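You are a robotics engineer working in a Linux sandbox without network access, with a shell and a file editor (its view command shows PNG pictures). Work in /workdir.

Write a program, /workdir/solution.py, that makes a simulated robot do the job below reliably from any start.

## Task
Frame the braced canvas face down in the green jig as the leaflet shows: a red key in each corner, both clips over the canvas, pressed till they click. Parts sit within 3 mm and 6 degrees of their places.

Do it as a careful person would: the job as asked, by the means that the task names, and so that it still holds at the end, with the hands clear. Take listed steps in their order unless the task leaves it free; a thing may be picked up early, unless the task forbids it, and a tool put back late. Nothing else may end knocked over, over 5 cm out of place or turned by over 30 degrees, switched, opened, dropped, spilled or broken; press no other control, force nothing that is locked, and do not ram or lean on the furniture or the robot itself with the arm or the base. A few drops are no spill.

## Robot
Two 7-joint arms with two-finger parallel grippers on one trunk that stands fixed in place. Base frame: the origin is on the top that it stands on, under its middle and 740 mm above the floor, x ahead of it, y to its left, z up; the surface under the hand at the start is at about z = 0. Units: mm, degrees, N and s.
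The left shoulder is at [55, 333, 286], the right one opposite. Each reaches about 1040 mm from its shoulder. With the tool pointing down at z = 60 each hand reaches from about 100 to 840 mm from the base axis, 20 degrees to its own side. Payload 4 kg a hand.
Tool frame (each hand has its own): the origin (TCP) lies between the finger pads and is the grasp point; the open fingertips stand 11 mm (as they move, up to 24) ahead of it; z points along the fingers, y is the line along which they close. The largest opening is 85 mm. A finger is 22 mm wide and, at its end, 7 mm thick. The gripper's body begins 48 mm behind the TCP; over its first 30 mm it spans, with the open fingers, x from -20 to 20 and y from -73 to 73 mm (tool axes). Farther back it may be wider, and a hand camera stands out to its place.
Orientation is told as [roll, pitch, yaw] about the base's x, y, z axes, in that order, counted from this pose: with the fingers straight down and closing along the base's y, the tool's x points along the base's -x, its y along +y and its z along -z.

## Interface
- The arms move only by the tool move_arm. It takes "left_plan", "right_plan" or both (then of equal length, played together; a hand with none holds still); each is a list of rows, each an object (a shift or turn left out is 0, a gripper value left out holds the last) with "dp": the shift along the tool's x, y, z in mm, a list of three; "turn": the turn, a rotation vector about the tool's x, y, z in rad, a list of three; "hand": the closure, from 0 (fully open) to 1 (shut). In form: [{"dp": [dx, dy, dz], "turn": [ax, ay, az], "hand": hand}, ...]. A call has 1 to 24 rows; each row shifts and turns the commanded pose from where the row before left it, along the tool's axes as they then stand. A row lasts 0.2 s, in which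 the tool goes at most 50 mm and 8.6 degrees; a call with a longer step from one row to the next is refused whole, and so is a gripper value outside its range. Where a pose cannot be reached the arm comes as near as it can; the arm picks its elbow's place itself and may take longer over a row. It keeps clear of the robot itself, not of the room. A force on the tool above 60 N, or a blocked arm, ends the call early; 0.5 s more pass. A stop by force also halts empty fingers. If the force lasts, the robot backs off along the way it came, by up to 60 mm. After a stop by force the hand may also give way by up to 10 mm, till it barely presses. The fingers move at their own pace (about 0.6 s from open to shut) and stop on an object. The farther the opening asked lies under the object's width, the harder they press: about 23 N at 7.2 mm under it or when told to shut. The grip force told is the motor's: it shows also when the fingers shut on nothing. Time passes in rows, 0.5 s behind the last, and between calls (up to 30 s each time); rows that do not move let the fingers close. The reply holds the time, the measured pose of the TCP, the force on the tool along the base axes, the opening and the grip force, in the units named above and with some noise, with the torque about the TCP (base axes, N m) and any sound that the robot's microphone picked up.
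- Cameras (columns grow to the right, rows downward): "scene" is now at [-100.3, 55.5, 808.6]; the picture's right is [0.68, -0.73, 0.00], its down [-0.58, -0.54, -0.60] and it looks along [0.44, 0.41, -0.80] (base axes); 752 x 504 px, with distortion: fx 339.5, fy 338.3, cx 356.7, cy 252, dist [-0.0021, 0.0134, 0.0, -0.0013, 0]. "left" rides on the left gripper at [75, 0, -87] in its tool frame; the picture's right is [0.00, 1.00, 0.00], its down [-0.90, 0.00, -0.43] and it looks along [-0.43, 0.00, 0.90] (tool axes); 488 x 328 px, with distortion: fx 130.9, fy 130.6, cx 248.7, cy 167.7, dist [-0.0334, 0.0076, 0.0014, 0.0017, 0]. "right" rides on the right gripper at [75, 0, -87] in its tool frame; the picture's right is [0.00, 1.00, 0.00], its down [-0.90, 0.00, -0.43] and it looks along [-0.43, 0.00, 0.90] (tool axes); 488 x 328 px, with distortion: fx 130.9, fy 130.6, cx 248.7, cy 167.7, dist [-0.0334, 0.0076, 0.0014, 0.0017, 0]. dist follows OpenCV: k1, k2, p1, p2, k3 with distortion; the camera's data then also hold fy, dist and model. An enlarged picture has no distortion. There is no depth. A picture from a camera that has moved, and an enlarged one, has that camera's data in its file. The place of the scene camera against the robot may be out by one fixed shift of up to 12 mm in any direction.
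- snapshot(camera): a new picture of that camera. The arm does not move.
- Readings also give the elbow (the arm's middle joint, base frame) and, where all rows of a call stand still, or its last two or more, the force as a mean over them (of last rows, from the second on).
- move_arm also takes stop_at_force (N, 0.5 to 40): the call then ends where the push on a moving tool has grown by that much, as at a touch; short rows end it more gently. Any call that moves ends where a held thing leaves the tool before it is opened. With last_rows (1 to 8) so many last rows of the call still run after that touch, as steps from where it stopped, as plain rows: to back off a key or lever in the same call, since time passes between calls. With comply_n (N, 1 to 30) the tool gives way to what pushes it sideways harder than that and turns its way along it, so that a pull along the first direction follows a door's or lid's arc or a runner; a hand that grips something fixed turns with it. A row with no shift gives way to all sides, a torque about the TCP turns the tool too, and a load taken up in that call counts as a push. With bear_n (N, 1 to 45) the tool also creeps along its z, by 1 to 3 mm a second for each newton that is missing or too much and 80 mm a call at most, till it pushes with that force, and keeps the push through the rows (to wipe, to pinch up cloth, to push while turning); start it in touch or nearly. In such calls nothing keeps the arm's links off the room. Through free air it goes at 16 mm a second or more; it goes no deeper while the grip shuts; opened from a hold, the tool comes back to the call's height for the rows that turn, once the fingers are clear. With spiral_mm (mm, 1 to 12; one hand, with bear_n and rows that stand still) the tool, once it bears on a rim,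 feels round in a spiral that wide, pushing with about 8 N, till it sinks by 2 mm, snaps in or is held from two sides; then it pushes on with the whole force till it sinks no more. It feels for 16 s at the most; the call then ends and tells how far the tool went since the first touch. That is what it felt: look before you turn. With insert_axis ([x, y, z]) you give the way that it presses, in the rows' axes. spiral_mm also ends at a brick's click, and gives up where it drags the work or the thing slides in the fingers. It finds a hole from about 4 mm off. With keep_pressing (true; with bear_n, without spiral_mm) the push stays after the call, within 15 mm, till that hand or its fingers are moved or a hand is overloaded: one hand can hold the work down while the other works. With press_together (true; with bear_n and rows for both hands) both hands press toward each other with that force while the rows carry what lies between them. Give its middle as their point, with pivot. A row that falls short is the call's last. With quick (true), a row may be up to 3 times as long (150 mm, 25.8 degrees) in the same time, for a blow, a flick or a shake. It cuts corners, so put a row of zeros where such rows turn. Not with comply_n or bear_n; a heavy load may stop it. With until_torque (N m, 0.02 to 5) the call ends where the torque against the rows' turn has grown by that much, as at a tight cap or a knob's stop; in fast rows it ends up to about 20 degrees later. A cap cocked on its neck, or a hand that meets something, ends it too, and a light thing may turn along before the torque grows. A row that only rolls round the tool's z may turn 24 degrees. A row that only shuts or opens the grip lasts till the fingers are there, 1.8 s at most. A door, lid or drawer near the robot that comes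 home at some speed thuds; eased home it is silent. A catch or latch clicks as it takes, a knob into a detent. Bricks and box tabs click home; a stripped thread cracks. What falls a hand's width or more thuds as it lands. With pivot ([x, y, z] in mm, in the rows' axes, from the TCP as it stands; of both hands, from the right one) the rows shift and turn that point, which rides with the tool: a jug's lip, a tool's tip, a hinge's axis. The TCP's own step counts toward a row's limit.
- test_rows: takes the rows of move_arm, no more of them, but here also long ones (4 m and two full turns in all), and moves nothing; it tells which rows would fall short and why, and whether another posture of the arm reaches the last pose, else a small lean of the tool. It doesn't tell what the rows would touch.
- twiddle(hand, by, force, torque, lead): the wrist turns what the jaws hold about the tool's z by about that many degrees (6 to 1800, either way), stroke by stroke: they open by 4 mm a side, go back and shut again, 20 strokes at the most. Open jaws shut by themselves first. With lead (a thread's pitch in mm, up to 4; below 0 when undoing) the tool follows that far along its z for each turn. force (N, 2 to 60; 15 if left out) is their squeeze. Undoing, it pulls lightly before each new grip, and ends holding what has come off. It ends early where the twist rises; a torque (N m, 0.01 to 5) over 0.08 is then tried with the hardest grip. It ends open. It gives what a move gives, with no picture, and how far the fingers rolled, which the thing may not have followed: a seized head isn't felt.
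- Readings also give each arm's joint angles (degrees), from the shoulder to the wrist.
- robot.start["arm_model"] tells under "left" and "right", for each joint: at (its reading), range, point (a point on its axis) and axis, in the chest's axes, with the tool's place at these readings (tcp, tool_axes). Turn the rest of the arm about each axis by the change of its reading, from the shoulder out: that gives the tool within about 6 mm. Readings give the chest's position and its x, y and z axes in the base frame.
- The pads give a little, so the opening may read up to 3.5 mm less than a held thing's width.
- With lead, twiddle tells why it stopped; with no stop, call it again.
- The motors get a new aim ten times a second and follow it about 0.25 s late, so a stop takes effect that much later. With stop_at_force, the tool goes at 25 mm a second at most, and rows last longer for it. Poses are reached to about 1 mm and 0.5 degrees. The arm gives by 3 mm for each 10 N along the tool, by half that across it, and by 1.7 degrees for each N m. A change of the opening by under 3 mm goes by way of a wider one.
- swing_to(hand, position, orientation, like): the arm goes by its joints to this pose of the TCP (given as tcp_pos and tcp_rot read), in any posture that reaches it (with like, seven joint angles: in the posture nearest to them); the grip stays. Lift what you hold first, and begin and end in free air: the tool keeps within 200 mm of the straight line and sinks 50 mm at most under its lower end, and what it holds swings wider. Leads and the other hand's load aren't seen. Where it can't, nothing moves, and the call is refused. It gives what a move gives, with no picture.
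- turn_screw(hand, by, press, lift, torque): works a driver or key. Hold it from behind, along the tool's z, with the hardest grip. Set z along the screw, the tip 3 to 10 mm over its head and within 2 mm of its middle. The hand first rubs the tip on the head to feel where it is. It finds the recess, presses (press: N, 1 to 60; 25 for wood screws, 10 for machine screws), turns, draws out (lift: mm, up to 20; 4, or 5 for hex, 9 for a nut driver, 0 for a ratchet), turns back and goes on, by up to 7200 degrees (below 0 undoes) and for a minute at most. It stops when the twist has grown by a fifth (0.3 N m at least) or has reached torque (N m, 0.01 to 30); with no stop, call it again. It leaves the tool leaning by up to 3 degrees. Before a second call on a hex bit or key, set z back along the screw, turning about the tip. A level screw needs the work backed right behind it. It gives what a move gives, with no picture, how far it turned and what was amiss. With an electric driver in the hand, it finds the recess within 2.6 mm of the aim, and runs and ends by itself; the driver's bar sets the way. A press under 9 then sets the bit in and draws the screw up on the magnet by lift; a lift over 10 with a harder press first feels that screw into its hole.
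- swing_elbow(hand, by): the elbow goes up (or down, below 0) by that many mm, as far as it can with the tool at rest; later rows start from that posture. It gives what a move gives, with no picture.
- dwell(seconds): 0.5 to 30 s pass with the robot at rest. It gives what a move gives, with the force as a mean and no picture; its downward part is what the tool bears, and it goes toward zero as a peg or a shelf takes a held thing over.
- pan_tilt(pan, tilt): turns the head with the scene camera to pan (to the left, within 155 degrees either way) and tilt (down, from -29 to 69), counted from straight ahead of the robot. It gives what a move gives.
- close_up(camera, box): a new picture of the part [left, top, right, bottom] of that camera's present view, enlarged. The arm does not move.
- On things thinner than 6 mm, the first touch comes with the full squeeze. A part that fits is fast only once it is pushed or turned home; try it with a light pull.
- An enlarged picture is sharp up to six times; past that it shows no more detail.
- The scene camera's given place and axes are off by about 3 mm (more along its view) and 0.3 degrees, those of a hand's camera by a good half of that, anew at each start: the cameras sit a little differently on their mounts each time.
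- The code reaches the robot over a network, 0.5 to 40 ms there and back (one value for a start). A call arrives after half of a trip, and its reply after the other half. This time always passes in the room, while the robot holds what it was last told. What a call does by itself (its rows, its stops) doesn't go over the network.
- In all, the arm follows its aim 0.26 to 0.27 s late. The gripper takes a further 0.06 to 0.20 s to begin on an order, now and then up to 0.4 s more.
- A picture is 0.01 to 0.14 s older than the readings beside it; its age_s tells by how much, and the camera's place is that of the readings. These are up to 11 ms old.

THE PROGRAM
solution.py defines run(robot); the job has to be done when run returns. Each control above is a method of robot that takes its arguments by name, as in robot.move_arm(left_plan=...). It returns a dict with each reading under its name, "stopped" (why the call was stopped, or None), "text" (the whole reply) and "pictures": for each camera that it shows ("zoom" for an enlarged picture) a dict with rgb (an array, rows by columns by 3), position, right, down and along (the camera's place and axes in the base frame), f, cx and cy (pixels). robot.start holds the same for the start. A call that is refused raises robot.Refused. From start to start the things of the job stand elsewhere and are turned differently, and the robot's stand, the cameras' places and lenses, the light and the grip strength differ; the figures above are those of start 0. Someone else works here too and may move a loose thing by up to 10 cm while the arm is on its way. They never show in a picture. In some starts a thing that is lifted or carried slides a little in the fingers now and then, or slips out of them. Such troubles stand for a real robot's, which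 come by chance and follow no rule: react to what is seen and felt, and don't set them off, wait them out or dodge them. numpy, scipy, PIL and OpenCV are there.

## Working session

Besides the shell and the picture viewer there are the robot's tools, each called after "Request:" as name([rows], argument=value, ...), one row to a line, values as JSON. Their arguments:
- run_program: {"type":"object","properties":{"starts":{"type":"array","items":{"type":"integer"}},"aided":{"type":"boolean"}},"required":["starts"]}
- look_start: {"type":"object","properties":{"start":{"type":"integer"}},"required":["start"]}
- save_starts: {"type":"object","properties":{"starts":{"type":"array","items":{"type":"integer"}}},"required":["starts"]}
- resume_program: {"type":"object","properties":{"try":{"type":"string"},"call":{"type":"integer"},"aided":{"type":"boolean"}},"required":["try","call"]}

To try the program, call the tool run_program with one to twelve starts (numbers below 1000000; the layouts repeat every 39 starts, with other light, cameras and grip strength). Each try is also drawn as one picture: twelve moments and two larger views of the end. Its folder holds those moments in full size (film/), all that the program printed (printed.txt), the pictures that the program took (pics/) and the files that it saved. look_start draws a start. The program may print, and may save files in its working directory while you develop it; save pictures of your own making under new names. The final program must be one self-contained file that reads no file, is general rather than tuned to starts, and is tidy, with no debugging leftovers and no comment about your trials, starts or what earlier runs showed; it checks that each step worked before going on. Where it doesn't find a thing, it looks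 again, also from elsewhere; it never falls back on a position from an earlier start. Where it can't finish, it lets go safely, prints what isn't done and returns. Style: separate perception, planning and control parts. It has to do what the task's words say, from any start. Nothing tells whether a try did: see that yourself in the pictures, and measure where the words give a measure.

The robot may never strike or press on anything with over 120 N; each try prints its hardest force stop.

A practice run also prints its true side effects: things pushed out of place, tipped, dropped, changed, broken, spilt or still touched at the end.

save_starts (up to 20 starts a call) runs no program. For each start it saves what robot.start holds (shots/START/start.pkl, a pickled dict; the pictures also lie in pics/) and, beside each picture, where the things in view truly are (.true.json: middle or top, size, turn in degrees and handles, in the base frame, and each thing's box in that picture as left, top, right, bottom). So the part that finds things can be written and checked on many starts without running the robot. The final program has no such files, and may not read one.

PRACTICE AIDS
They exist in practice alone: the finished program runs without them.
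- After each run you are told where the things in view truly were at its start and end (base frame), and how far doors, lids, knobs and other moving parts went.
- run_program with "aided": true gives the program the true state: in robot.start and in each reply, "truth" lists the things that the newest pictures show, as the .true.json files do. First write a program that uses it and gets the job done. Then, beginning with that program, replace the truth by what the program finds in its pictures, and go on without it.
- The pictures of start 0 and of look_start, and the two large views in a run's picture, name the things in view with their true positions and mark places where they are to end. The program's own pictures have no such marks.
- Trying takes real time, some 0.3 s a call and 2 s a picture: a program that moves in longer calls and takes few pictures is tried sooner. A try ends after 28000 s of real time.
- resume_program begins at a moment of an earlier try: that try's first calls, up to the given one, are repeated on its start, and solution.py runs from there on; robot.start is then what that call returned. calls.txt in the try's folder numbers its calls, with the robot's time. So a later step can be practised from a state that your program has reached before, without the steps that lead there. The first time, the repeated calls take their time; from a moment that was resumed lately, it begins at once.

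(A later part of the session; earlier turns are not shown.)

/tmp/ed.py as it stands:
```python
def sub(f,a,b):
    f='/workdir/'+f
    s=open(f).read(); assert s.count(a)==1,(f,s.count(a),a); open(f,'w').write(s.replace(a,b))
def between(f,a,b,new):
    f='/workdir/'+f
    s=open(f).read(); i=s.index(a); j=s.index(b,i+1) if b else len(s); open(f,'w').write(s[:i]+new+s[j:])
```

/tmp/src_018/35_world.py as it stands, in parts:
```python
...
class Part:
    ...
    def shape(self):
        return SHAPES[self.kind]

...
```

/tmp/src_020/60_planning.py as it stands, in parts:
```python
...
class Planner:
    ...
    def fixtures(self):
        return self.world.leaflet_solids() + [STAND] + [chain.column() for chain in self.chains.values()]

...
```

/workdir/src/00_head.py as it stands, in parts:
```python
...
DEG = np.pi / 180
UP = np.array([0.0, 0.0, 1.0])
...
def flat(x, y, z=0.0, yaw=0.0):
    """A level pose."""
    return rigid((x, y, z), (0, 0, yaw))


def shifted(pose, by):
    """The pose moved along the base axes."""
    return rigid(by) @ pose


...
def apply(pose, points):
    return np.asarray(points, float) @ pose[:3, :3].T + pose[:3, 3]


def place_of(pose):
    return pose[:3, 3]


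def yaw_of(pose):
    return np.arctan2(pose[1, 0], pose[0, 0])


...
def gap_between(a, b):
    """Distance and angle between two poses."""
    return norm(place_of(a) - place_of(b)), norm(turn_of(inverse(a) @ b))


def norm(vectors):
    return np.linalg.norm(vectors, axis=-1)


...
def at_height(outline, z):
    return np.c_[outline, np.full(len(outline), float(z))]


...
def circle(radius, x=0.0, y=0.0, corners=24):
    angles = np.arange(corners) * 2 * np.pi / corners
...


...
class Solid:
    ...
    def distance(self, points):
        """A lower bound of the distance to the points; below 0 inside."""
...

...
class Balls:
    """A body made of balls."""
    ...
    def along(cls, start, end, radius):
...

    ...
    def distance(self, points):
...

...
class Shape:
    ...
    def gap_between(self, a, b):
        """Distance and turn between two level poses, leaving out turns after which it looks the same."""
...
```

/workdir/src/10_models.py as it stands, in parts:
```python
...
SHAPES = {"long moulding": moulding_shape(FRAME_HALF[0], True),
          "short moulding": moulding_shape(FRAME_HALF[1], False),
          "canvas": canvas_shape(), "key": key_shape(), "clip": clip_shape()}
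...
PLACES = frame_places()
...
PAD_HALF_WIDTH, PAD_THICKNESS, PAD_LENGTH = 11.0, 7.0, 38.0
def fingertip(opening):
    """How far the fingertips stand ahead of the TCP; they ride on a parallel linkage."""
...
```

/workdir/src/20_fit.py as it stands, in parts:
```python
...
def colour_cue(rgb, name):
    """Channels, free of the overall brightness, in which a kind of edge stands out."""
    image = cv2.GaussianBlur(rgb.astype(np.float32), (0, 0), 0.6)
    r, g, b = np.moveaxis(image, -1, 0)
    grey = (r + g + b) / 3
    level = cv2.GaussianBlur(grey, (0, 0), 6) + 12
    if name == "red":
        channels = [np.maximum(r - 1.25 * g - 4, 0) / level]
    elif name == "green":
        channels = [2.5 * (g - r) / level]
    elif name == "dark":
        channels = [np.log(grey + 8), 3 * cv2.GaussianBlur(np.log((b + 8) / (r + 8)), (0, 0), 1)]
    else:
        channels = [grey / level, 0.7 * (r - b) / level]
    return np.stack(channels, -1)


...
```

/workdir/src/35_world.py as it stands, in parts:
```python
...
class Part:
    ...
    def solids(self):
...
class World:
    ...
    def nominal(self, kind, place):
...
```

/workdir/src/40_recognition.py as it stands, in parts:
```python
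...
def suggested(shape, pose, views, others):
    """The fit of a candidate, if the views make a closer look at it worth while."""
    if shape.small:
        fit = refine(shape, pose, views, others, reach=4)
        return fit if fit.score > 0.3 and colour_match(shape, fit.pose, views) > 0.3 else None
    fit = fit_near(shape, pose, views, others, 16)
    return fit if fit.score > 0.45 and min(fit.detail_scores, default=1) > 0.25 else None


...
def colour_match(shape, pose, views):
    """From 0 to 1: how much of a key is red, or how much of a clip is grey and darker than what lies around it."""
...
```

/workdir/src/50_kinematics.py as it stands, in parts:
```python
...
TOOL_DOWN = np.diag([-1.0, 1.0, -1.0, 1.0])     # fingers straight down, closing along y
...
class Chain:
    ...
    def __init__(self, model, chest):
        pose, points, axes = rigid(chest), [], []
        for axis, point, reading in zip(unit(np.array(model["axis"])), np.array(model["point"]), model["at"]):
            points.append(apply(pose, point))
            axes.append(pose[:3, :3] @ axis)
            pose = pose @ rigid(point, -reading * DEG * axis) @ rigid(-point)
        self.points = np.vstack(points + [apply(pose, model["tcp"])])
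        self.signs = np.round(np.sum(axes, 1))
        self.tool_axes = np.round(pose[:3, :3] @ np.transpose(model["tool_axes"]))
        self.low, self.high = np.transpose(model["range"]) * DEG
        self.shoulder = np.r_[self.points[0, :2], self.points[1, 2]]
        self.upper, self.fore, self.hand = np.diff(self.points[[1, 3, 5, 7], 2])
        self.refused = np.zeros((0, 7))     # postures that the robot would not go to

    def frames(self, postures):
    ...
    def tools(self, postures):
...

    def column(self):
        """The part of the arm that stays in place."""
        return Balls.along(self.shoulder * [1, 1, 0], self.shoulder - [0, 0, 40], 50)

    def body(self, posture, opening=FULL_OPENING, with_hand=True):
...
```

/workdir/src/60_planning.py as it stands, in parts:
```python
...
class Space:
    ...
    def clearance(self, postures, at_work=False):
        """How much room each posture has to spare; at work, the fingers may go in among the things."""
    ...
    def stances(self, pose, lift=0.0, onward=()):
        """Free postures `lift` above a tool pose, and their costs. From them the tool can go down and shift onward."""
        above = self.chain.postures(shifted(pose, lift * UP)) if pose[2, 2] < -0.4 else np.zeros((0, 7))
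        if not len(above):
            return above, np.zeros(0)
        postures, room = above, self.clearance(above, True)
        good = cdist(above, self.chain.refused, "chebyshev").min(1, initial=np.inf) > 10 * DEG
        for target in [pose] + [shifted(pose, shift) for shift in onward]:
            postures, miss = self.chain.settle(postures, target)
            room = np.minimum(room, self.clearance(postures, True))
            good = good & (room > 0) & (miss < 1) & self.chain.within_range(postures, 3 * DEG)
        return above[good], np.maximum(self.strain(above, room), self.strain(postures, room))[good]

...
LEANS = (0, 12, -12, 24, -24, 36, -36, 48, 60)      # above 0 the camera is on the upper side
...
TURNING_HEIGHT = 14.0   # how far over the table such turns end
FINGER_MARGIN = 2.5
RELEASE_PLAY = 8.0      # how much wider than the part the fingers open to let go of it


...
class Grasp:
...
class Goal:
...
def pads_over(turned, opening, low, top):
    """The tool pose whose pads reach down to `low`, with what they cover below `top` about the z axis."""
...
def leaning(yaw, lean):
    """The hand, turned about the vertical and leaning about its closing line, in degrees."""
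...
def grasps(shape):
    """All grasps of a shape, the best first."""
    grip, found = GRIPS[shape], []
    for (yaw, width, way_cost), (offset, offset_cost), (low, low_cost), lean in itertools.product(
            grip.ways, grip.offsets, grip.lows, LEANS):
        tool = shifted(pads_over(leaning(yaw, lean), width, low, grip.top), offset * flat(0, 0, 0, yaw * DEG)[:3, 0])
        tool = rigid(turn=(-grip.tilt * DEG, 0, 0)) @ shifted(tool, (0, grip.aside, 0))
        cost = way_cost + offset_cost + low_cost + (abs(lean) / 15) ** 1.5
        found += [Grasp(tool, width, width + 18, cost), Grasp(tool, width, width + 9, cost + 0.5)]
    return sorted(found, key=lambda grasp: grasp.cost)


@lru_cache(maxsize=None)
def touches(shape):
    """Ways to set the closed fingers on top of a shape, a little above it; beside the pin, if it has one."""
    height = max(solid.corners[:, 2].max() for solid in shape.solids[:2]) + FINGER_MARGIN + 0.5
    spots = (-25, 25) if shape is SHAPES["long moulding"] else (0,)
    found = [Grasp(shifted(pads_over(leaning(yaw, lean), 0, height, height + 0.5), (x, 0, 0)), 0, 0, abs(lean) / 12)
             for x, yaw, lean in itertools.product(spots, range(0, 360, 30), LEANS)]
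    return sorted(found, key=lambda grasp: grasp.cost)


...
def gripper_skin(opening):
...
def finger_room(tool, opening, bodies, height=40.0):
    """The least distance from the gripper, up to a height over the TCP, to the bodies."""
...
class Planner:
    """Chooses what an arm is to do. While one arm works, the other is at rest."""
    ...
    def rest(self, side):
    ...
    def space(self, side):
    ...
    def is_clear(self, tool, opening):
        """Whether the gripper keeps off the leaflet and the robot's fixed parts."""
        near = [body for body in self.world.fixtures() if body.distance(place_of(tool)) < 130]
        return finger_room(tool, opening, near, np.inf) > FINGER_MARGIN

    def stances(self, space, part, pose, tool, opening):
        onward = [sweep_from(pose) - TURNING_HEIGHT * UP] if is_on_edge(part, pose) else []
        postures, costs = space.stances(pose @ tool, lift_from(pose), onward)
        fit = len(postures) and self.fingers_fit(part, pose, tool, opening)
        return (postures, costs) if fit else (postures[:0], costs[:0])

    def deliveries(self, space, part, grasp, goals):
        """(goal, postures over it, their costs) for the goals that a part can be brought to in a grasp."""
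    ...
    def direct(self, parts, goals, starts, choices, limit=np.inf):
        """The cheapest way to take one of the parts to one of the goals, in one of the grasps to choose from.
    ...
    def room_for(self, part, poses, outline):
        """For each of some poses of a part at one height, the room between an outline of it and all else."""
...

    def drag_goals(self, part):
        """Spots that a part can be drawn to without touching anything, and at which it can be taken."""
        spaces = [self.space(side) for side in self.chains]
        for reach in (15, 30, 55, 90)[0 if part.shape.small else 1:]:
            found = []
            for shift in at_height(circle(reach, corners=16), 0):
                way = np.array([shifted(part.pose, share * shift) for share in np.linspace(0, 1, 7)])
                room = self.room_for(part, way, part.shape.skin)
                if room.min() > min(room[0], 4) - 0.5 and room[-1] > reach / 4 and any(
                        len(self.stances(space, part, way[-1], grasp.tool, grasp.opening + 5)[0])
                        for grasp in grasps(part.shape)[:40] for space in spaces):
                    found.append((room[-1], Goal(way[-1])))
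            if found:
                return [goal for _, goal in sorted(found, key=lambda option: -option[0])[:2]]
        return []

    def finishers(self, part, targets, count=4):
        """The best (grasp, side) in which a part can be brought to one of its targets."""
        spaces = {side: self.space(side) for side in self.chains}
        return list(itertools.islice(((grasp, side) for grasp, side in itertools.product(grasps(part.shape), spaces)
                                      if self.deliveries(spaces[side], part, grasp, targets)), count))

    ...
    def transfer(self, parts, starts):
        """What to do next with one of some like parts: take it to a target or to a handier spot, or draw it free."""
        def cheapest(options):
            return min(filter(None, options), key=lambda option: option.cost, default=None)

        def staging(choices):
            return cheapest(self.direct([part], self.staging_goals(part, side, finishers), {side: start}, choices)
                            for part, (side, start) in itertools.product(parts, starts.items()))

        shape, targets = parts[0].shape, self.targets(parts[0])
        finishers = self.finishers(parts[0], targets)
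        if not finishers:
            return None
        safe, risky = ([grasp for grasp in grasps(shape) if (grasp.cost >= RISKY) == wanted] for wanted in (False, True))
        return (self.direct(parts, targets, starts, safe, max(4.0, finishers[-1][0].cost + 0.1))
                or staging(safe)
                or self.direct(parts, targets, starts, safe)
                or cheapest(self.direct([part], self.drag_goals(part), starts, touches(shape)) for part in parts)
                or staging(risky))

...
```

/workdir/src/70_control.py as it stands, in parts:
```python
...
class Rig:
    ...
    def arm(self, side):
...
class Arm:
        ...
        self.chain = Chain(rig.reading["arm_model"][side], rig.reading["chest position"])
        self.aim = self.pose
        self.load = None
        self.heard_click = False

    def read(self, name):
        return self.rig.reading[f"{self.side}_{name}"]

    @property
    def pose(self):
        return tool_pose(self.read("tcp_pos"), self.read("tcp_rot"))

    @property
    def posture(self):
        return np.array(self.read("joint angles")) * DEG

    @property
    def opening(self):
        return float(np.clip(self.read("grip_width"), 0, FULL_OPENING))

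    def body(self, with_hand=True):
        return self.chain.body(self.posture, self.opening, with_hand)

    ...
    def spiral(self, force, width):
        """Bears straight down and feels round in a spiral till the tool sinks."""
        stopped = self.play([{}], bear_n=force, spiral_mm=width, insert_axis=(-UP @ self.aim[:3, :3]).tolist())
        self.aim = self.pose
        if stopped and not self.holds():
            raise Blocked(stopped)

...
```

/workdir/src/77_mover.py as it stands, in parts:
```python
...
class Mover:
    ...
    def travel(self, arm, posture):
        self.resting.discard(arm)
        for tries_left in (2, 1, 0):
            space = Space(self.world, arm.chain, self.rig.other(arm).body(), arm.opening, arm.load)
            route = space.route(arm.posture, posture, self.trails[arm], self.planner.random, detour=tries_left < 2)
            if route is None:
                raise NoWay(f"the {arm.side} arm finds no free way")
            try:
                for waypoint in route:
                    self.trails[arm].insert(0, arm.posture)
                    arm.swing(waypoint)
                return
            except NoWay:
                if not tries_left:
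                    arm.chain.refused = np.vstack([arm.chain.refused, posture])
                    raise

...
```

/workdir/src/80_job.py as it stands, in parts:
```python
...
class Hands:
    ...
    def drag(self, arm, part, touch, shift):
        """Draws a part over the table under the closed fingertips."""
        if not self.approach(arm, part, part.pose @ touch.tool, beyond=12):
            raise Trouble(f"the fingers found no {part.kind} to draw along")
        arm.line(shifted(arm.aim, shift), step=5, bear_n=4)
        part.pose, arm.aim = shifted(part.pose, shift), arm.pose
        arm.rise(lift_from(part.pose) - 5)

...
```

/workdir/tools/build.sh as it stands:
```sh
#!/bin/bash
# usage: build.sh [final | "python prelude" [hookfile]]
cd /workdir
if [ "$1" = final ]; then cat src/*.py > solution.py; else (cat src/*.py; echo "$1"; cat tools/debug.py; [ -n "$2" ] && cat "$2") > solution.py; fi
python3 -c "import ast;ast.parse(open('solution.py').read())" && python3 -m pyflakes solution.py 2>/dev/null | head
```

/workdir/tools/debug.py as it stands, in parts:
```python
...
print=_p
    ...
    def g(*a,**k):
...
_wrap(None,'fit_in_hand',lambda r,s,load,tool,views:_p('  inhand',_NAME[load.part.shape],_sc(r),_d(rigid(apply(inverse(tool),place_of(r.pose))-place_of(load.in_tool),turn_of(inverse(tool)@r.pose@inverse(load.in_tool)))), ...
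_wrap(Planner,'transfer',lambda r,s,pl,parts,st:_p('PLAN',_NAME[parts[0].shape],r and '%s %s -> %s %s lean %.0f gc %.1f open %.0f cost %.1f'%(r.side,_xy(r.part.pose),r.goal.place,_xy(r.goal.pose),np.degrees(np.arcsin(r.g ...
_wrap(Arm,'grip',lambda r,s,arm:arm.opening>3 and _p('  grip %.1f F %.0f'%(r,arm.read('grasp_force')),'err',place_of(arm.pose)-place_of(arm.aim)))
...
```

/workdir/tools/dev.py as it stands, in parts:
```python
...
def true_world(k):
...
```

```bash
cd /workdir && cat /tmp/ed.py && python3 - <<'EOF'
exec(open('/tmp/ed.py').read())
sub('src/20_fit.py','''        channels = [np.maximum(r - 1.25 * g - 4, 0) / level]
''','''        pink = np.maximum(r - g - np.maximum(0.06 * r, 2 * (g - b)) - 3, 0)
        channels = [np.maximum(r - 1.25 * g - 4, 0) / level, 0.25 * np.tanh(5 * pink / level)]
''')
sub('src/40_recognition.py','''        return fit if fit.score > 0.3 and colour_match(shape, fit.pose, views) > 0.3 else None
''','''        colour = colour_match(shape, fit.pose, views)
        return fit if min(fit.score, colour) > 0.3 or shape.cue == "red" and colour > 0.8 else None
''')
sub('src/50_kinematics.py','''        self.refused = np.zeros((0, 7))     # postures that the robot would not go to
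''','''        self.refused = []       # tool poses that the robot would not go to
''')
sub('src/50_kinematics.py','''    def column(self):
        """The part of the arm that stays in place."""
        return Balls.along(self.shoulder * [1, 1, 0], self.shoulder - [0, 0, 40], 50)
''','''    def column(self, margin=0.0):
        """The part of the arm that stays in place."""
        return Balls.along(self.shoulder * [1, 1, 0], self.shoulder - [0, 0, 40], 50 + margin)

    def is_refused(self, pose):
        return any(np.all(np.less(gap_between(pose, other), (6, 8 * DEG))) for other in self.refused)
''')
sub('src/60_planning.py','''        above = self.chain.postures(shifted(pose, lift * UP)) if pose[2, 2] < -0.4 else np.zeros((0, 7))
        if not len(above):
            return above, np.zeros(0)
        postures, room = above, self.clearance(above, True)
        good = cdist(above, self.chain.refused, "chebyshev").min(1, initial=np.inf) > 10 * DEG
''','''        hover = shifted(pose, lift * UP)
        above = self.chain.postures(hover) if pose[2, 2] < -0.4 and not self.chain.is_refused(hover) else []
        if not len(above):
            return np.zeros((0, 7)), np.zeros(0)
        postures, room, good = above, self.clearance(above, True), True
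''')
sub('src/60_planning.py','''        near = [body for body in self.world.fixtures() if body.distance(place_of(tool)) < 130]
''','''        bodies = self.world.fixtures() + [chain.column(COLUMN_MARGIN) for chain in self.chains.values()]
        near = [body for body in bodies if body.distance(place_of(tool)) < 130]
''')
sub('src/60_planning.py','''FINGER_MARGIN = 2.5
''','''FINGER_MARGIN = 2.5
COLUMN_MARGIN = 10.0    # the robot will not bring a hand closer to an arm's column
''')
sub('src/77_mover.py','''                    arm.chain.refused = np.vstack([arm.chain.refused, posture])
''','''                    arm.chain.refused.append(arm.chain.tools(posture)[0])
''')
EOF
cat tools/plan_all.py; cat tools/stress.py
```

```text
def sub(f,a,b):
    f='/workdir/'+f
    s=open(f).read(); assert s.count(a)==1,(f,s.count(a),a); open(f,'w').write(s.replace(a,b))
def between(f,a,b,new):
    f='/workdir/'+f
    s=open(f).read(); i=s.index(a); j=s.index(b,i+1) if b else len(s); open(f,'w').write(s[:i]+new+s[j:])
exec(open('/workdir/tools/dev.py').read())
for k in map(int,sys.argv[1:]):
    w,C,q=true_world(k); P=Planner(w,C); out=[]; t00=time.time()
    print('layout',k,'jig',w.jig[:2,3].round(),round(yaw_of(w.jig)/DEG),len(w.parts))
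    def go(side,end,load=None,opening=50):
        o='left' if side=='right' else 'right'; t0=time.time()
        r=Space(w,C[side],C[o].body(q[o]),opening,load).route(q[side],end,[],P.random)
        if r is None: pickle.dump((k,side,q[side],end,q[o],opening,[(p.kind,p.pose,p.place) for p in w.parts],load and (w.parts.index(load.part),load.in_tool)),open('/tmp/none_%d_%d.pkl'%(k,len(w.fitted(*PLACES))),'wb'))
        T=0 if r is None else sum(np.abs(a-b).max() for a,b in zip([q[side]]+r,r))/DEG/20
        q[side]=end; return ('NONE' if r is None else '%d/%.0fs'%(len(r),T))+('[%.1f]'%(time.time()-t0) if time.time()-t0>1 else '')
    print('  park',[ (go(s,P.rest(s)),round(q[s][0]/DEG)) for s in C]); cur=None
    for kind in PLACES:
        n=0
        while w.loose(kind) and n<8:
            n+=1; t0=time.time()
            tr=P.transfer(w.loose(kind),{s:(q[s],0 if s==cur else 1) for s in C}); t1=time.time()-t0
            if tr is None: print('  ',kind,'NO PLAN',[p.pose[:2,3].round() for p in w.loose(kind)],w.open_places(kind),'%.1f'%t1); break
            pk=go(cur,P.rest(cur)) if cur not in (None,tr.side) else ''
            cur=tr.side; a=go(cur,tr.posture); load=Load(tr.part,tr.grasp,inverse(tr.grasp.tool),tr.goal)
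            g,put=P.delivery(cur,load,q[cur]); b=go(cur,put,load,tr.grasp.width) if tr.grasp.width else 'DRAG'
            lean=np.degrees(np.arccos(-tr.grasp.tool[2,2]))
            if tr.grasp.cost>3 or g.place is None or 'NONE' in a+b+pk or '[' in a+b+pk or t1>8 :
                print('  ',kind,tr.part.pose[:2,3].round(),cur,'->',g.place,g.pose[:2,3].round(),'lean %.0f gc %.1f cost %.1f'%(lean,tr.grasp.cost,tr.cost),pk,a,b,'t %.1f'%t1)
            tr.part.pose=g.pose; tr.part.place=g.place
    print('  total %.0f s'%(time.time()-t00))
exec(open('/workdir/tools/dev.py').read())
import os
if not os.path.exists('/tmp/worlds.pkl'):
    out=[]
    for k in range(20):
        w,C,q=true_world(k); out.append((w.jig,w.leaflet,[(p.kind,inverse(w.jig)@p.pose) for p in w.parts],C,q))
    pickle.dump(out,open('/tmp/worlds.pkl','wb'))
WS=pickle.load(open('/tmp/worlds.pkl','rb'))
POOL={kind:[P for W in WS for k,P in W[2] if k==kind or (SHAPES[kind].small and SHAPES[k].small)] for kind in PLACES}
def synth(seed):
    r=np.random.default_rng(seed); jig,leaf,_,C,q=WS[r.integers(20)]
    w=World(MOUNTS); w.jig,w.leaflet=jig,leaf; w.left,w.back,w.front=-600,445,-375
    fix=[Balls.along((x,y,0),(x,y,30),46) for x,y in ((60,330),(60,-330),(0,0))]+w.leaflet_solids()
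    for kind in PLACES:
        while w.missing(kind):
            sh=SHAPES[kind]; P=POOL[kind][r.integers(len(POOL[kind]))]
            P=jig@shifted(P,(*r.normal(0,25 if sh.small else 12,2),0))@flat(0,0,0,r.uniform(-np.pi,np.pi) if sh.small else r.normal(0,0.06))
            pts=apply(P,sh.skin); loc=apply(inverse(jig),pts)
            if loc[:,0].min()<-585 or min(b.distance(pts).min() for b in w.things())<5 or min(b.distance(pts).min() for b in fix)<14: continue
            w.parts.append(Part(kind,sh,P))
    return w,C,{k:v.copy() for k,v in q.items()}
def play(w,C,q,tag,verbose=False):
    P=Planner(w,C); notes=[]; bad=False
    def go(side,end,load=None,opening=50):
        o='left' if side=='right' else 'right'
        r=Space(w,C[side],C[o].body(q[o]),opening,load).route(q[side],end,[],P.random)
        q[side]=end; return r is not None
    for s in C: go(s,P.rest(s))
    cur=None
    for kind in PLACES:
        n=0
        while w.loose(kind):
            n+=1; t0=time.time()
            tr=P.transfer(w.loose(kind),{s:(q[s],0 if s==cur else 1) for s in C}); t1=time.time()-t0
            if tr is None or n>12:
                notes.append('FAIL %s %s %s open %s'%('loop' if tr else 'noplan',kind,[(*p.pose[:2,3].round().astype(int).tolist(),round(yaw_of(p.pose)/DEG)) for p in w.loose(kind)],w.open_places(kind)))
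                pickle.dump((w.jig,w.leaflet,[(p.kind,p.pose,p.place) for p in w.parts],C,q),open('/tmp/fail_%s_%s.pkl'%(tag,kind[:4]),'wb'))
                for p,i in zip(w.loose(kind),w.open_places(kind)): p.pose,p.place=w.nominal(kind,i),i
                break
            ok=[go(cur,P.rest(cur)) if cur not in (None,tr.side) else True]
            cur=tr.side; ok.append(go(cur,tr.posture)); load=Load(tr.part,tr.grasp,inverse(tr.grasp.tool),tr.goal); g=tr.goal
            if tr.grasp.width:
                w.parts.remove(tr.part); g,put=P.delivery(cur,load,q[cur]); ok.append(go(cur,put,load,tr.grasp.width)); w.parts.append(tr.part)
            else: notes.append('drag %s'%kind[:4])
            if not all(ok): notes.append('NOROUTE %s %s %s %s'%(kind,cur,tr.part.pose[:2,3].round(),ok))
            if t1>30: notes.append('slow %s %.0f'%(kind[:4],t1))
            if verbose: print(kind,cur,tr.part.pose[:2,3].round(),'->',g.place,g.pose[:2,3].round(),'w %.0f lean %.0f gc %.1f'%(tr.grasp.width,np.degrees(np.arcsin(tr.grasp.tool[2,0])),tr.grasp.cost),ok,'%.0fs'%t1)
            tr.part.pose=g.pose; tr.part.place=g.place; tr.part.wear+=0.3
    return notes
if __name__=='__main__' and len(sys.argv)>2 and sys.argv[1].isdigit():
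    for seed in range(int(sys.argv[1]),int(sys.argv[2])):
        w,C,q=synth(seed); t0=time.time()
        try: notes=play(w,C,q,seed)
        except Exception as e: notes=['CRASH %r'%e]
        print(seed,w.jig[:2,3].round(),'%.0fs'%(time.time()-t0),*notes,sep=' | ',flush=True)
```

```bash
cd /workdir && rm -f /tmp/worlds.pkl && cat > /tmp/ring.py <<'EOF'
exec(open('/workdir/tools/stress.py').read().split("if __name__")[0])
kind=sys.argv[1]; k=int(sys.argv[2]); r=np.random.default_rng(1)
for d in (68,76,88):
  for th in range(-90,181,45):
    w,C,q=true_world(k)
    for kk in PLACES:
        n=len(PLACES[kk])-(kk==kind)
        if list(PLACES).index(kk)<=list(PLACES).index(kind):
            w.parts=[p for p in w.parts if p.kind!=kk]+[Part(kk,SHAPES[kk],w.nominal(kk,i),i) for i in range(n)]
    while True:
        P=flat(60+d*np.cos(th*DEG),330+d*np.sin(th*DEG),0,r.uniform(-3,3))
        if norm(apply(P,SHAPES[kind].skin)[:,:2]-(60,330)).min()>50: break
    w.parts=[p for p in w.parts if p.place is not None or norm(place_of(p.pose)-place_of(P))>70]
    part=Part(kind,SHAPES[kind],P); w.parts.append(part); Pl=Planner(w,C); out=[]; t0=time.time()
    for n in range(4):
        tr=Pl.transfer([part],{s:(Pl.rest(s),0) for s in C})
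        if tr is None: out.append('NONE'); break
        out.append('%s %s lean %.0f gc %.1f'%(tr.side,'drag' if not tr.grasp.width else 'place' if tr.goal.place is not None else 'stage',np.degrees(np.arcsin(tr.grasp.tool[2,0])),tr.grasp.cost))
        if tr.grasp.width: break
        part.pose=tr.goal.pose
    print(kind,d,th,out,'%.0fs'%(time.time()-t0),flush=True)
EOF
timeout 100 python3 tools/stress.py 0 0; (timeout 560 python3 /tmp/ring.py clip 3 > /tmp/k1.txt &  timeout 560 python3 /tmp/ring.py key 3 > /tmp/k2.txt; wait); cat /tmp/k1.txt /tmp/k2.txt
```

```text
clip 68 -90 ['NONE'] 31s
clip 68 -45 ['NONE'] 25s
clip 68 0 ['NONE'] 22s
clip 68 45 ['NONE'] 19s
clip 68 90 ['NONE'] 15s
clip 68 135 ['NONE'] 17s
clip 68 180 ['right place lean -24 gc 7.0'] 11s
clip 76 -90 ['right stage lean -24 gc 6.0'] 8s
clip 76 -45 ['left stage lean 36 gc 8.0'] 9s
clip 76 0 ['right stage lean -24 gc 6.8'] 7s
clip 76 45 ['left stage lean -36 gc 7.7'] 6s
clip 76 90 ['NONE'] 14s
clip 76 135 ['left stage lean 36 gc 8.2'] 6s
clip 76 180 ['right stage lean 36 gc 8.2'] 7s
clip 88 -90 ['right place lean -24 gc 2.8'] 1s
clip 88 -45 ['right place lean -24 gc 2.5'] 1s
clip 88 0 ['right place lean -12 gc 1.0'] 1s
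clip 88 45 ['left place lean -36 gc 4.0'] 0s
clip 88 90 ['left stage lean 48 gc 10.5'] 5s
clip 88 135 ['left place lean 36 gc 4.0'] 0s
clip 88 180 ['right place lean -24 gc 3.0'] 1s
key 68 -90 ['right stage lean -24 gc 6.0'] 3s
key 68 -45 ['NONE'] 17s
key 68 0 ['NONE'] 14s
key 68 45 ['NONE'] 13s
key 68 90 ['NONE'] 10s
key 68 135 ['NONE'] 12s
key 68 180 ['NONE'] 11s
key 76 -90 ['NONE'] 12s
key 76 -45 ['right drag lean 60 gc 5.0', 'right place lean -24 gc 2.0'] 10s
key 76 0 ['left stage lean 36 gc 10.2'] 3s
key 76 45 ['left drag lean 60 gc 5.0', 'left place lean -36 gc 3.7'] 9s
key 76 90 ['NONE'] 13s
key 76 135 ['left drag lean 60 gc 5.0', 'right place lean 36 gc 3.7'] 10s
key 76 180 ['right place lean -24 gc 2.0'] 0s
key 88 -90 ['right stage lean -24 gc 4.5'] 3s
key 88 -45 ['right stage lean -24 gc 4.5'] 3s
key 88 0 ['right place lean -24 gc 2.0'] 0s
key 88 45 ['right stage lean 60 gc 15.0'] 3s
key 88 90 ['NONE'] 8s
key 88 135 ['left stage lean 36 gc 8.2'] 2s
key 88 180 ['left place lean 36 gc 3.7'] 1s
```

```bash
cd /workdir && python3 - <<'EOF'
exec(open('/tmp/ed.py').read())
sub('src/50_kinematics.py','''    def column(self, margin=0.0):
        """The part of the arm that stays in place."""
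        return Balls.along(self.shoulder * [1, 1, 0], self.shoulder - [0, 0, 40], 50 + margin)
''','''    def column(self):
        """The part of the arm that stays in place."""
        return Balls.along(self.shoulder * [1, 1, 0], self.shoulder - [0, 0, 40], 50)
''')
between('src/60_planning.py','''        bodies = self.world.fixtures() + [chain.column(COLUMN_MARGIN)''','''    def stances(self, space, part''','''        near = [body for body in self.world.fixtures() if body.distance(place_of(tool)) < 130]
        skin, axes = gripper_skin(opening), [chain.shoulder[:2] for chain in self.chains.values()]
        limits = np.where(skin[:, 2] > fingertip(opening) - PAD_LENGTH, *COLUMN_LIMITS)
        return (np.all(cdist(axes, apply(tool, skin)[:, :2]) > limits)
                and finger_room(tool, opening, near, np.inf) > FINGER_MARGIN)

''')
sub('src/60_planning.py','''COLUMN_MARGIN = 10.0    # the robot will not bring a hand closer to an arm's column
''','''COLUMN_LIMITS = (59.5, 54.0)    # how near the robot lets the pads, and the rest of a gripper, come to a column's axis
''')
s=open('/tmp/ring.py').read().replace('(68,76,88)','(74,80,90)'); open('/tmp/ring.py','w').write(s)
EOF
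(timeout 560 python3 /tmp/ring.py clip 3 > /tmp/k1.txt &  timeout 560 python3 /tmp/ring.py key 3 > /tmp/k2.txt; wait); cat /tmp/k1.txt /tmp/k2.txt
```

```text
clip 74 -90 ['right place lean -24 gc 2.3'] 2s
clip 74 -45 ['right stage lean -24 gc 6.0'] 10s
clip 74 0 ['right place lean -24 gc 3.0'] 2s
clip 74 45 ['left stage lean -36 gc 7.7'] 8s
clip 74 90 ['NONE'] 19s
clip 74 135 ['left stage lean -36 gc 8.2'] 8s
clip 74 180 ['right place lean -24 gc 3.0'] 1s
clip 80 -90 ['right place lean -24 gc 2.3'] 2s
clip 80 -45 ['right place lean -24 gc 3.3'] 2s
clip 80 0 ['right place lean -12 gc 1.5'] 1s
clip 80 45 ['left place lean -36 gc 3.7'] 1s
clip 80 90 ['NONE'] 17s
clip 80 135 ['left stage lean 36 gc 4.2'] 9s
clip 80 180 ['right place lean -24 gc 3.0'] 1s
clip 90 -90 ['right place lean -24 gc 2.5'] 1s
clip 90 -45 ['right place lean -24 gc 2.5'] 1s
clip 90 0 ['right place lean -12 gc 1.0'] 1s
clip 90 45 ['left place lean -36 gc 4.0'] 1s
clip 90 90 ['left stage lean 48 gc 10.0'] 5s
clip 90 135 ['left place lean 36 gc 4.0'] 1s
clip 90 180 ['right place lean -12 gc 1.5'] 1s
key 74 -90 ['right place lean -24 gc 2.0'] 1s
key 74 -45 ['right stage lean -24 gc 8.5'] 5s
key 74 0 ['right drag lean 60 gc 5.0', 'right place lean -24 gc 2.0'] 13s
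key 74 45 ['left drag lean 60 gc 5.0', 'right place lean -12 gc 3.2'] 17s
key 74 90 ['NONE'] 14s
key 74 135 ['left stage lean -36 gc 10.2'] 4s
key 74 180 ['right stage lean -24 gc 6.0'] 4s
key 80 -90 ['right stage lean -24 gc 6.0'] 3s
key 80 -45 ['right stage lean -24 gc 6.0'] 3s
key 80 0 ['right stage lean -12 gc 7.2'] 4s
key 80 45 ['left drag lean -36 gc 3.0', 'left place lean 36 gc 3.7'] 10s
key 80 90 ['NONE'] 14s
key 80 135 ['left drag lean -36 gc 3.0', 'right place lean -24 gc 2.0'] 10s
key 80 180 ['right place lean -24 gc 2.0'] 0s
key 90 -90 ['right stage lean -24 gc 4.5'] 3s
key 90 -45 ['right stage lean -24 gc 4.5'] 3s
key 90 0 ['right place lean -24 gc 2.0'] 0s
key 90 45 ['right stage lean 48 gc 8.7'] 2s
key 90 90 ['left stage lean 48 gc 10.2'] 2s
key 90 135 ['left stage lean -36 gc 4.2'] 2s
key 90 180 ['right place lean -12 gc 0.7'] 0s
```

```bash
cd /workdir && cat > /tmp/a.py <<'EOF'
exec(open('/workdir/tools/dev.py').read())
w,C,q=true_world(3); Pl=Planner(w,C)
for kind,P in (('key',flat(60.1,405.2,0,47*DEG)),('clip',flat(60,404,0,1.5))):
  sh=SHAPES[kind]; height=max(s.corners[:,2].max() for s in sh.solids[:2])+3
  for side in C:
    sp=Pl.space(side)
    for lean in (-60,-48,-36,-24,24,36,48,60,66):
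      out=[]
      for yaw in range(0,360,10):
        tool=shifted(pads_over(leaning(yaw,lean),0,height,height+.5),place_of(P))
        po,co=sp.stances(tool,75)
        if len(po):
            skin=gripper_skin(0); d=norm(apply(tool,skin)[:,:2]-C['left'].shoulder[:2]); pad=skin[:,2]>fingertip(0)-38
            out.append('%d:%.0f/%.0f'%(yaw,d[pad].min(),d[~pad].min()))
      if out: print(kind,side,lean,*out)
  break
EOF
timeout 500 python3 /tmp/a.py
```

```text
key left 48 160:59/57
key left 60 0:57/50 10:60/59 20:60/65 160:60/65 170:60/58 180:57/50 190:54/39 350:54/40
key left 66 0:59/54 10:60/62 20:61/69 160:61/69 170:60/62 180:59/53 190:54/43 200:50/32 340:50/32 350:54/43
key right 66 340:50/32
```

```bash
cd /workdir && python3 - <<'EOF'
exec(open('/tmp/ed.py').read())
between('src/60_planning.py','''    found = [Grasp(shifted(pads_over(leaning(yaw, lean), 0, height''','''    return sorted(found, key=lambda grasp: grasp.cost)


@lru_cache(maxsize=None)
def footprint''','''    found = []
    for x, yaw, lean, aside in itertools.product(spots, range(0, 360, 15), LEANS, (0, -4, 4)):
        tool = shifted(pads_over(leaning(yaw, lean), 0, height, height + 0.5), (x, 0, 0)) @ flat(0, aside)
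        found.append(Grasp(tool, 0, 0, abs(lean) / 12 + abs(aside) / 2))
''')
s=open('/tmp/ring.py').read().replace('(74,80,90)','(68,74,82)').replace('range(-90,181,45)','(30,60,75,90,105,120)'); open('/tmp/ring.py','w').write(s)
EOF
(timeout 570 python3 /tmp/ring.py clip 3 > /tmp/k1.txt &  timeout 570 python3 /tmp/ring.py key 3 > /tmp/k2.txt; wait); cat /tmp/k1.txt /tmp/k2.txt
```

```text
clip 68 30 ['left stage lean -36 gc 8.2'] 8s
clip 68 60 ['NONE'] 23s
clip 68 75 ['NONE'] 24s
clip 68 90 ['NONE'] 28s
clip 68 105 ['NONE'] 23s
clip 68 120 ['NONE'] 26s
clip 74 30 ['left stage lean -36 gc 8.5'] 10s
clip 74 60 ['left drag lean 60 gc 5.0', 'right place lean -12 gc 1.5'] 26s
clip 74 75 ['left drag lean 48 gc 6.0', 'right place lean 12 gc 1.2'] 23s
clip 74 90 ['NONE'] 21s
clip 74 105 ['NONE'] 18s
clip 74 120 ['NONE'] 19s
clip 82 30 ['right place lean -24 gc 2.8'] 1s
clip 82 60 ['left stage lean 48 gc 10.7'] 8s
clip 82 75 ['left stage lean 48 gc 11.2'] 9s
clip 82 90 ['left drag lean 60 gc 5.0', 'right place lean -12 gc 1.2'] 25s
clip 82 105 ['NONE'] 20s
clip 82 120 ['left stage lean 36 gc 8.0'] 6s
key 68 30 ['NONE'] 16s
key 68 60 ['NONE'] 19s
key 68 75 ['NONE'] 19s
key 68 90 ['NONE'] 24s
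key 68 105 ['NONE'] 20s
key 68 120 ['NONE'] 25s
key 74 30 ['left place lean -36 gc 3.7'] 1s
key 74 60 ['left drag lean 60 gc 5.0', 'right place lean -12 gc 3.2'] 19s
key 74 75 ['left drag lean 60 gc 5.0', 'right place lean 12 gc 0.7'] 20s
key 74 90 ['NONE'] 17s
key 74 105 ['left drag lean 60 gc 5.0', 'left place lean -36 gc 3.7'] 11s
key 74 120 ['NONE'] 18s
key 82 30 ['left place lean -36 gc 3.7'] 1s
key 82 60 ['left stage lean 48 gc 10.2'] 4s
key 82 75 ['left place lean 60 gc 12.5'] 5s
key 82 90 ['NONE'] 19s
key 82 105 ['left drag lean 48 gc 4.0', 'left place lean 36 gc 3.7'] 12s
key 82 120 ['left stage lean 36 gc 6.2'] 3s
```

```bash
cd /workdir && cat > /tmp/a.py <<'EOF'
exec(open('/workdir/tools/dev.py').read())
w,C,q=true_world(3); Pl=Planner(w,C)
for kind,P in (('key',flat(60.1,405.2,0,47*DEG)),('key',flat(60,412,0,1.5)),('key',flat(60,412,0,0.3)),('clip',flat(60,404,0,1.5)),('clip',flat(39,409,0,0.5))):
    w.parts=[p for p in w.parts if p.kind not in ('key','clip')]; part=Part(kind,SHAPES[kind],P); w.parts.append(part)
    t0=time.time(); goals=Pl.drag_goals(part); print(kind,P[:2,3],'goals',[g.pose[:2,3].round() for g in goals],'%.0fs'%(time.time()-t0))
    for side in C:
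        sp=Pl.space(side)
        ok=[t for t in touches(part.shape) if len(Pl.stances(sp,part,part.pose,t.tool,0)[0])]
        print(' ',side,len(ok),[(round(np.degrees(np.arcsin(t.tool[2,0]))),round(yaw_of(P@t.tool@TOOL_DOWN)/DEG),len(Pl.deliveries(sp,part,t,goals))) for t in ok][:20])
EOF
timeout 500 python3 /tmp/a.py
```

```text
key [ 60.1 405.2] goals [array([  9., 384.])] 7s
  left 5 [(60, 167, 0), (60, 17, 0), (60, 167, 1), (60, 2, 0), (60, 17, 0)]
  right 0 []
key [ 60. 412.] goals [array([ 21., 451.]), array([  9., 433.])] 3s
  left 12 [(48, 161, 1), (60, 161, 1), (60, 176, 2), (60, 11, 1), (48, 161, 0), (48, 161, 1), (60, 161, 0), (60, 161, 1), (60, 176, 2), (60, 176, 2), (60, 11, 1), (60, 11, 2)]
  right 0 []
key [ 60. 412.] goals [] 10s
  left 12 [(48, 167, 0), (60, 17, 0), (60, 167, 0), (60, 2, 0), (48, 17, 0), (48, 167, 0), (60, 17, 0), (60, 17, 0), (60, 167, 0), (60, 167, 0), (60, -178, 0), (60, 2, 0)]
  right 0 []
clip [ 60. 404.] goals [array([143., 438.])] 5s
  left 4 [(48, 161, 0), (60, 161, 0), (60, 176, 0), (60, 11, 1)]
  right 0 []
clip [ 39. 409.] goals [] 6s
  left 15 [(48, 164, 0), (48, 179, 0), (60, 164, 0), (60, 179, 0), (60, -166, 0), (48, 164, 0), (48, 164, 0), (48, 179, 0), (48, 179, 0), (60, 164, 0), (60, 164, 0), (60, 179, 0), (60, 179, 0), (60, -166, 0), (60, 14, 0)]
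  right 0 []
```

```bash
cd /workdir && python3 - <<'EOF'
exec(open('/tmp/ed.py').read())
between('src/60_planning.py','''    def drag_goals(self, part):''','''    def finishers(self''','''    def drag_goals(self, part, reach):
        """Spots, `reach` away, that a part can be drawn to without touching anything, and at which it can be taken."""
        spaces, found = [self.space(side) for side in self.chains], []
        choices = [grasp for grasp in grasps(part.shape) if grasp.opening > grasp.width + 12][:60]
        for shift in at_height(circle(reach, corners=16), 0):
            way = np.array([shifted(part.pose, share * shift) for share in np.linspace(0, 1, 7)])
            room = self.room_for(part, way, part.shape.skin)
            if room.min() > min(room[0], 4) - 0.5 and room[-1] > reach / 4 and any(
                    len(self.stances(space, part, way[-1], grasp.tool, grasp.opening + 5)[0])
                    for grasp in choices for space in spaces):
                found.append((room[-1], Goal(way[-1])))
        return [goal for _, goal in sorted(found, key=lambda option: -option[0])[:4]]

''')
sub('src/60_planning.py','''        shape, targets = parts[0].shape, self.targets(parts[0])
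''','''        def dragging(reach):
            return cheapest(self.direct([part], self.drag_goals(part, reach), starts, touches(shape)) for part in parts)

        shape, targets = parts[0].shape, self.targets(parts[0])
''')
sub('src/60_planning.py','''                or cheapest(self.direct([part], self.drag_goals(part), starts, touches(shape)) for part in parts)
''','''                or dragging(30) or dragging(55) or dragging(90) or dragging(15)
''')
sub('src/80_job.py','''step=5, bear_n=4)''','''step=5, bear_n=4, insert_axis=arm.downward)''')
sub('src/70_control.py','''insert_axis=(-UP @ self.aim[:3, :3]).tolist())''','''insert_axis=self.downward)''')
sub('src/70_control.py','''    def body(self, with_hand=True):
''','''    @property
    def downward(self):
        """Straight down, in the tool's axes."""
        return (-UP @ self.aim[:3, :3]).tolist()

    def body(self, with_hand=True):
''')
s=open('/tmp/ring.py').read().replace('(68,74,82)','(74,82)'); open('/tmp/ring.py','w').write(s)
EOF
(timeout 570 python3 /tmp/ring.py clip 3 > /tmp/k1.txt &  timeout 570 python3 /tmp/ring.py key 3 > /tmp/k2.txt; wait); cat /tmp/k1.txt /tmp/k2.txt
```

```text
clip 74 30 ['left stage lean -36 gc 4.2'] 9s
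clip 74 60 ['left drag lean 60 gc 5.0', 'right place lean -24 gc 2.0'] 25s
clip 74 75 ['left drag lean 48 gc 6.0', 'right place lean -24 gc 2.5'] 25s
clip 74 90 ['left drag lean 60 gc 7.0', 'right place lean -12 gc 1.2'] 28s
clip 74 105 ['NONE'] 28s
clip 74 120 ['left drag lean 60 gc 5.0', 'right place lean -24 gc 3.3'] 28s
clip 82 30 ['left stage lean -36 gc 4.2'] 9s
clip 82 60 ['left stage lean -36 gc 8.5'] 7s
clip 82 75 ['left stage lean 48 gc 10.0'] 6s
clip 82 90 ['left drag lean 60 gc 5.0', 'right place lean 24 gc 2.3'] 25s
clip 82 105 ['left stage lean 36 gc 8.2'] 7s
clip 82 120 ['left stage lean -36 gc 8.0'] 6s
key 74 30 ['right drag lean 60 gc 5.0', 'right place lean -12 gc 3.2'] 18s
key 74 60 ['left drag lean 60 gc 5.0', 'right stage lean 36 gc 6.2'] 17s
key 74 75 ['left drag lean 48 gc 6.0', 'right place lean 36 gc 3.7'] 16s
key 74 90 ['left drag lean 60 gc 7.0', 'left stage lean 36 gc 6.2'] 17s
key 74 105 ['left drag lean 60 gc 5.0', 'left stage lean 48 gc 5.7'] 19s
key 74 120 ['left drag lean 60 gc 5.0', 'left stage lean 36 gc 6.2'] 17s
key 82 30 ['left place lean -36 gc 3.7'] 1s
key 82 60 ['left drag lean 48 gc 4.0', 'right stage lean 36 gc 6.2'] 18s
key 82 75 ['left stage lean 48 gc 12.7'] 4s
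key 82 90 ['left drag lean 60 gc 5.0', 'left stage lean 36 gc 6.2'] 23s
key 82 105 ['left drag lean 48 gc 4.0', 'left place lean 36 gc 3.7'] 10s
key 82 120 ['left drag lean -36 gc 3.0', 'left stage lean -36 gc 6.2'] 13s
```

```bash
cd /workdir && python3 - <<'EOF'
exec(open('/tmp/ed.py').read())
sub('src/60_planning.py','''dragging(30) or dragging(55) or dragging(90) or dragging(15)''','''dragging(45) or dragging(28) or dragging(80) or dragging(15)''')
EOF
grep -n "downward\|COLUMN_LIMITS\|is_refused" src/*.py | cut -c1-140; tools/build.sh "LIMIT=1400"; cp -r src /tmp/src_032
```

```text
src/10_models.py:11:BLOCK_BEVEL = (2.0, 3.6)        # inward, downward
src/50_kinematics.py:130:    def is_refused(self, pose):
src/60_planning.py:68:        above = self.chain.postures(hover) if pose[2, 2] < -0.4 and not self.chain.is_refused(hover) else []
src/60_planning.py:240:COLUMN_LIMITS = (59.5, 54.0)    # how near the robot lets the pads, and the rest of a gripper, come to a column's axi
src/60_planning.py:401:        limits = np.where(skin[:, 2] > fingertip(opening) - PAD_LENGTH, *COLUMN_LIMITS)
src/70_control.py:69:    def downward(self):
src/70_control.py:132:        stopped = self.play([{}], bear_n=force, spiral_mm=width, insert_axis=self.downward)
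src/80_job.py:35:        arm.line(shifted(arm.aim, shift), step=5, bear_n=4, insert_axis=arm.downward)
```

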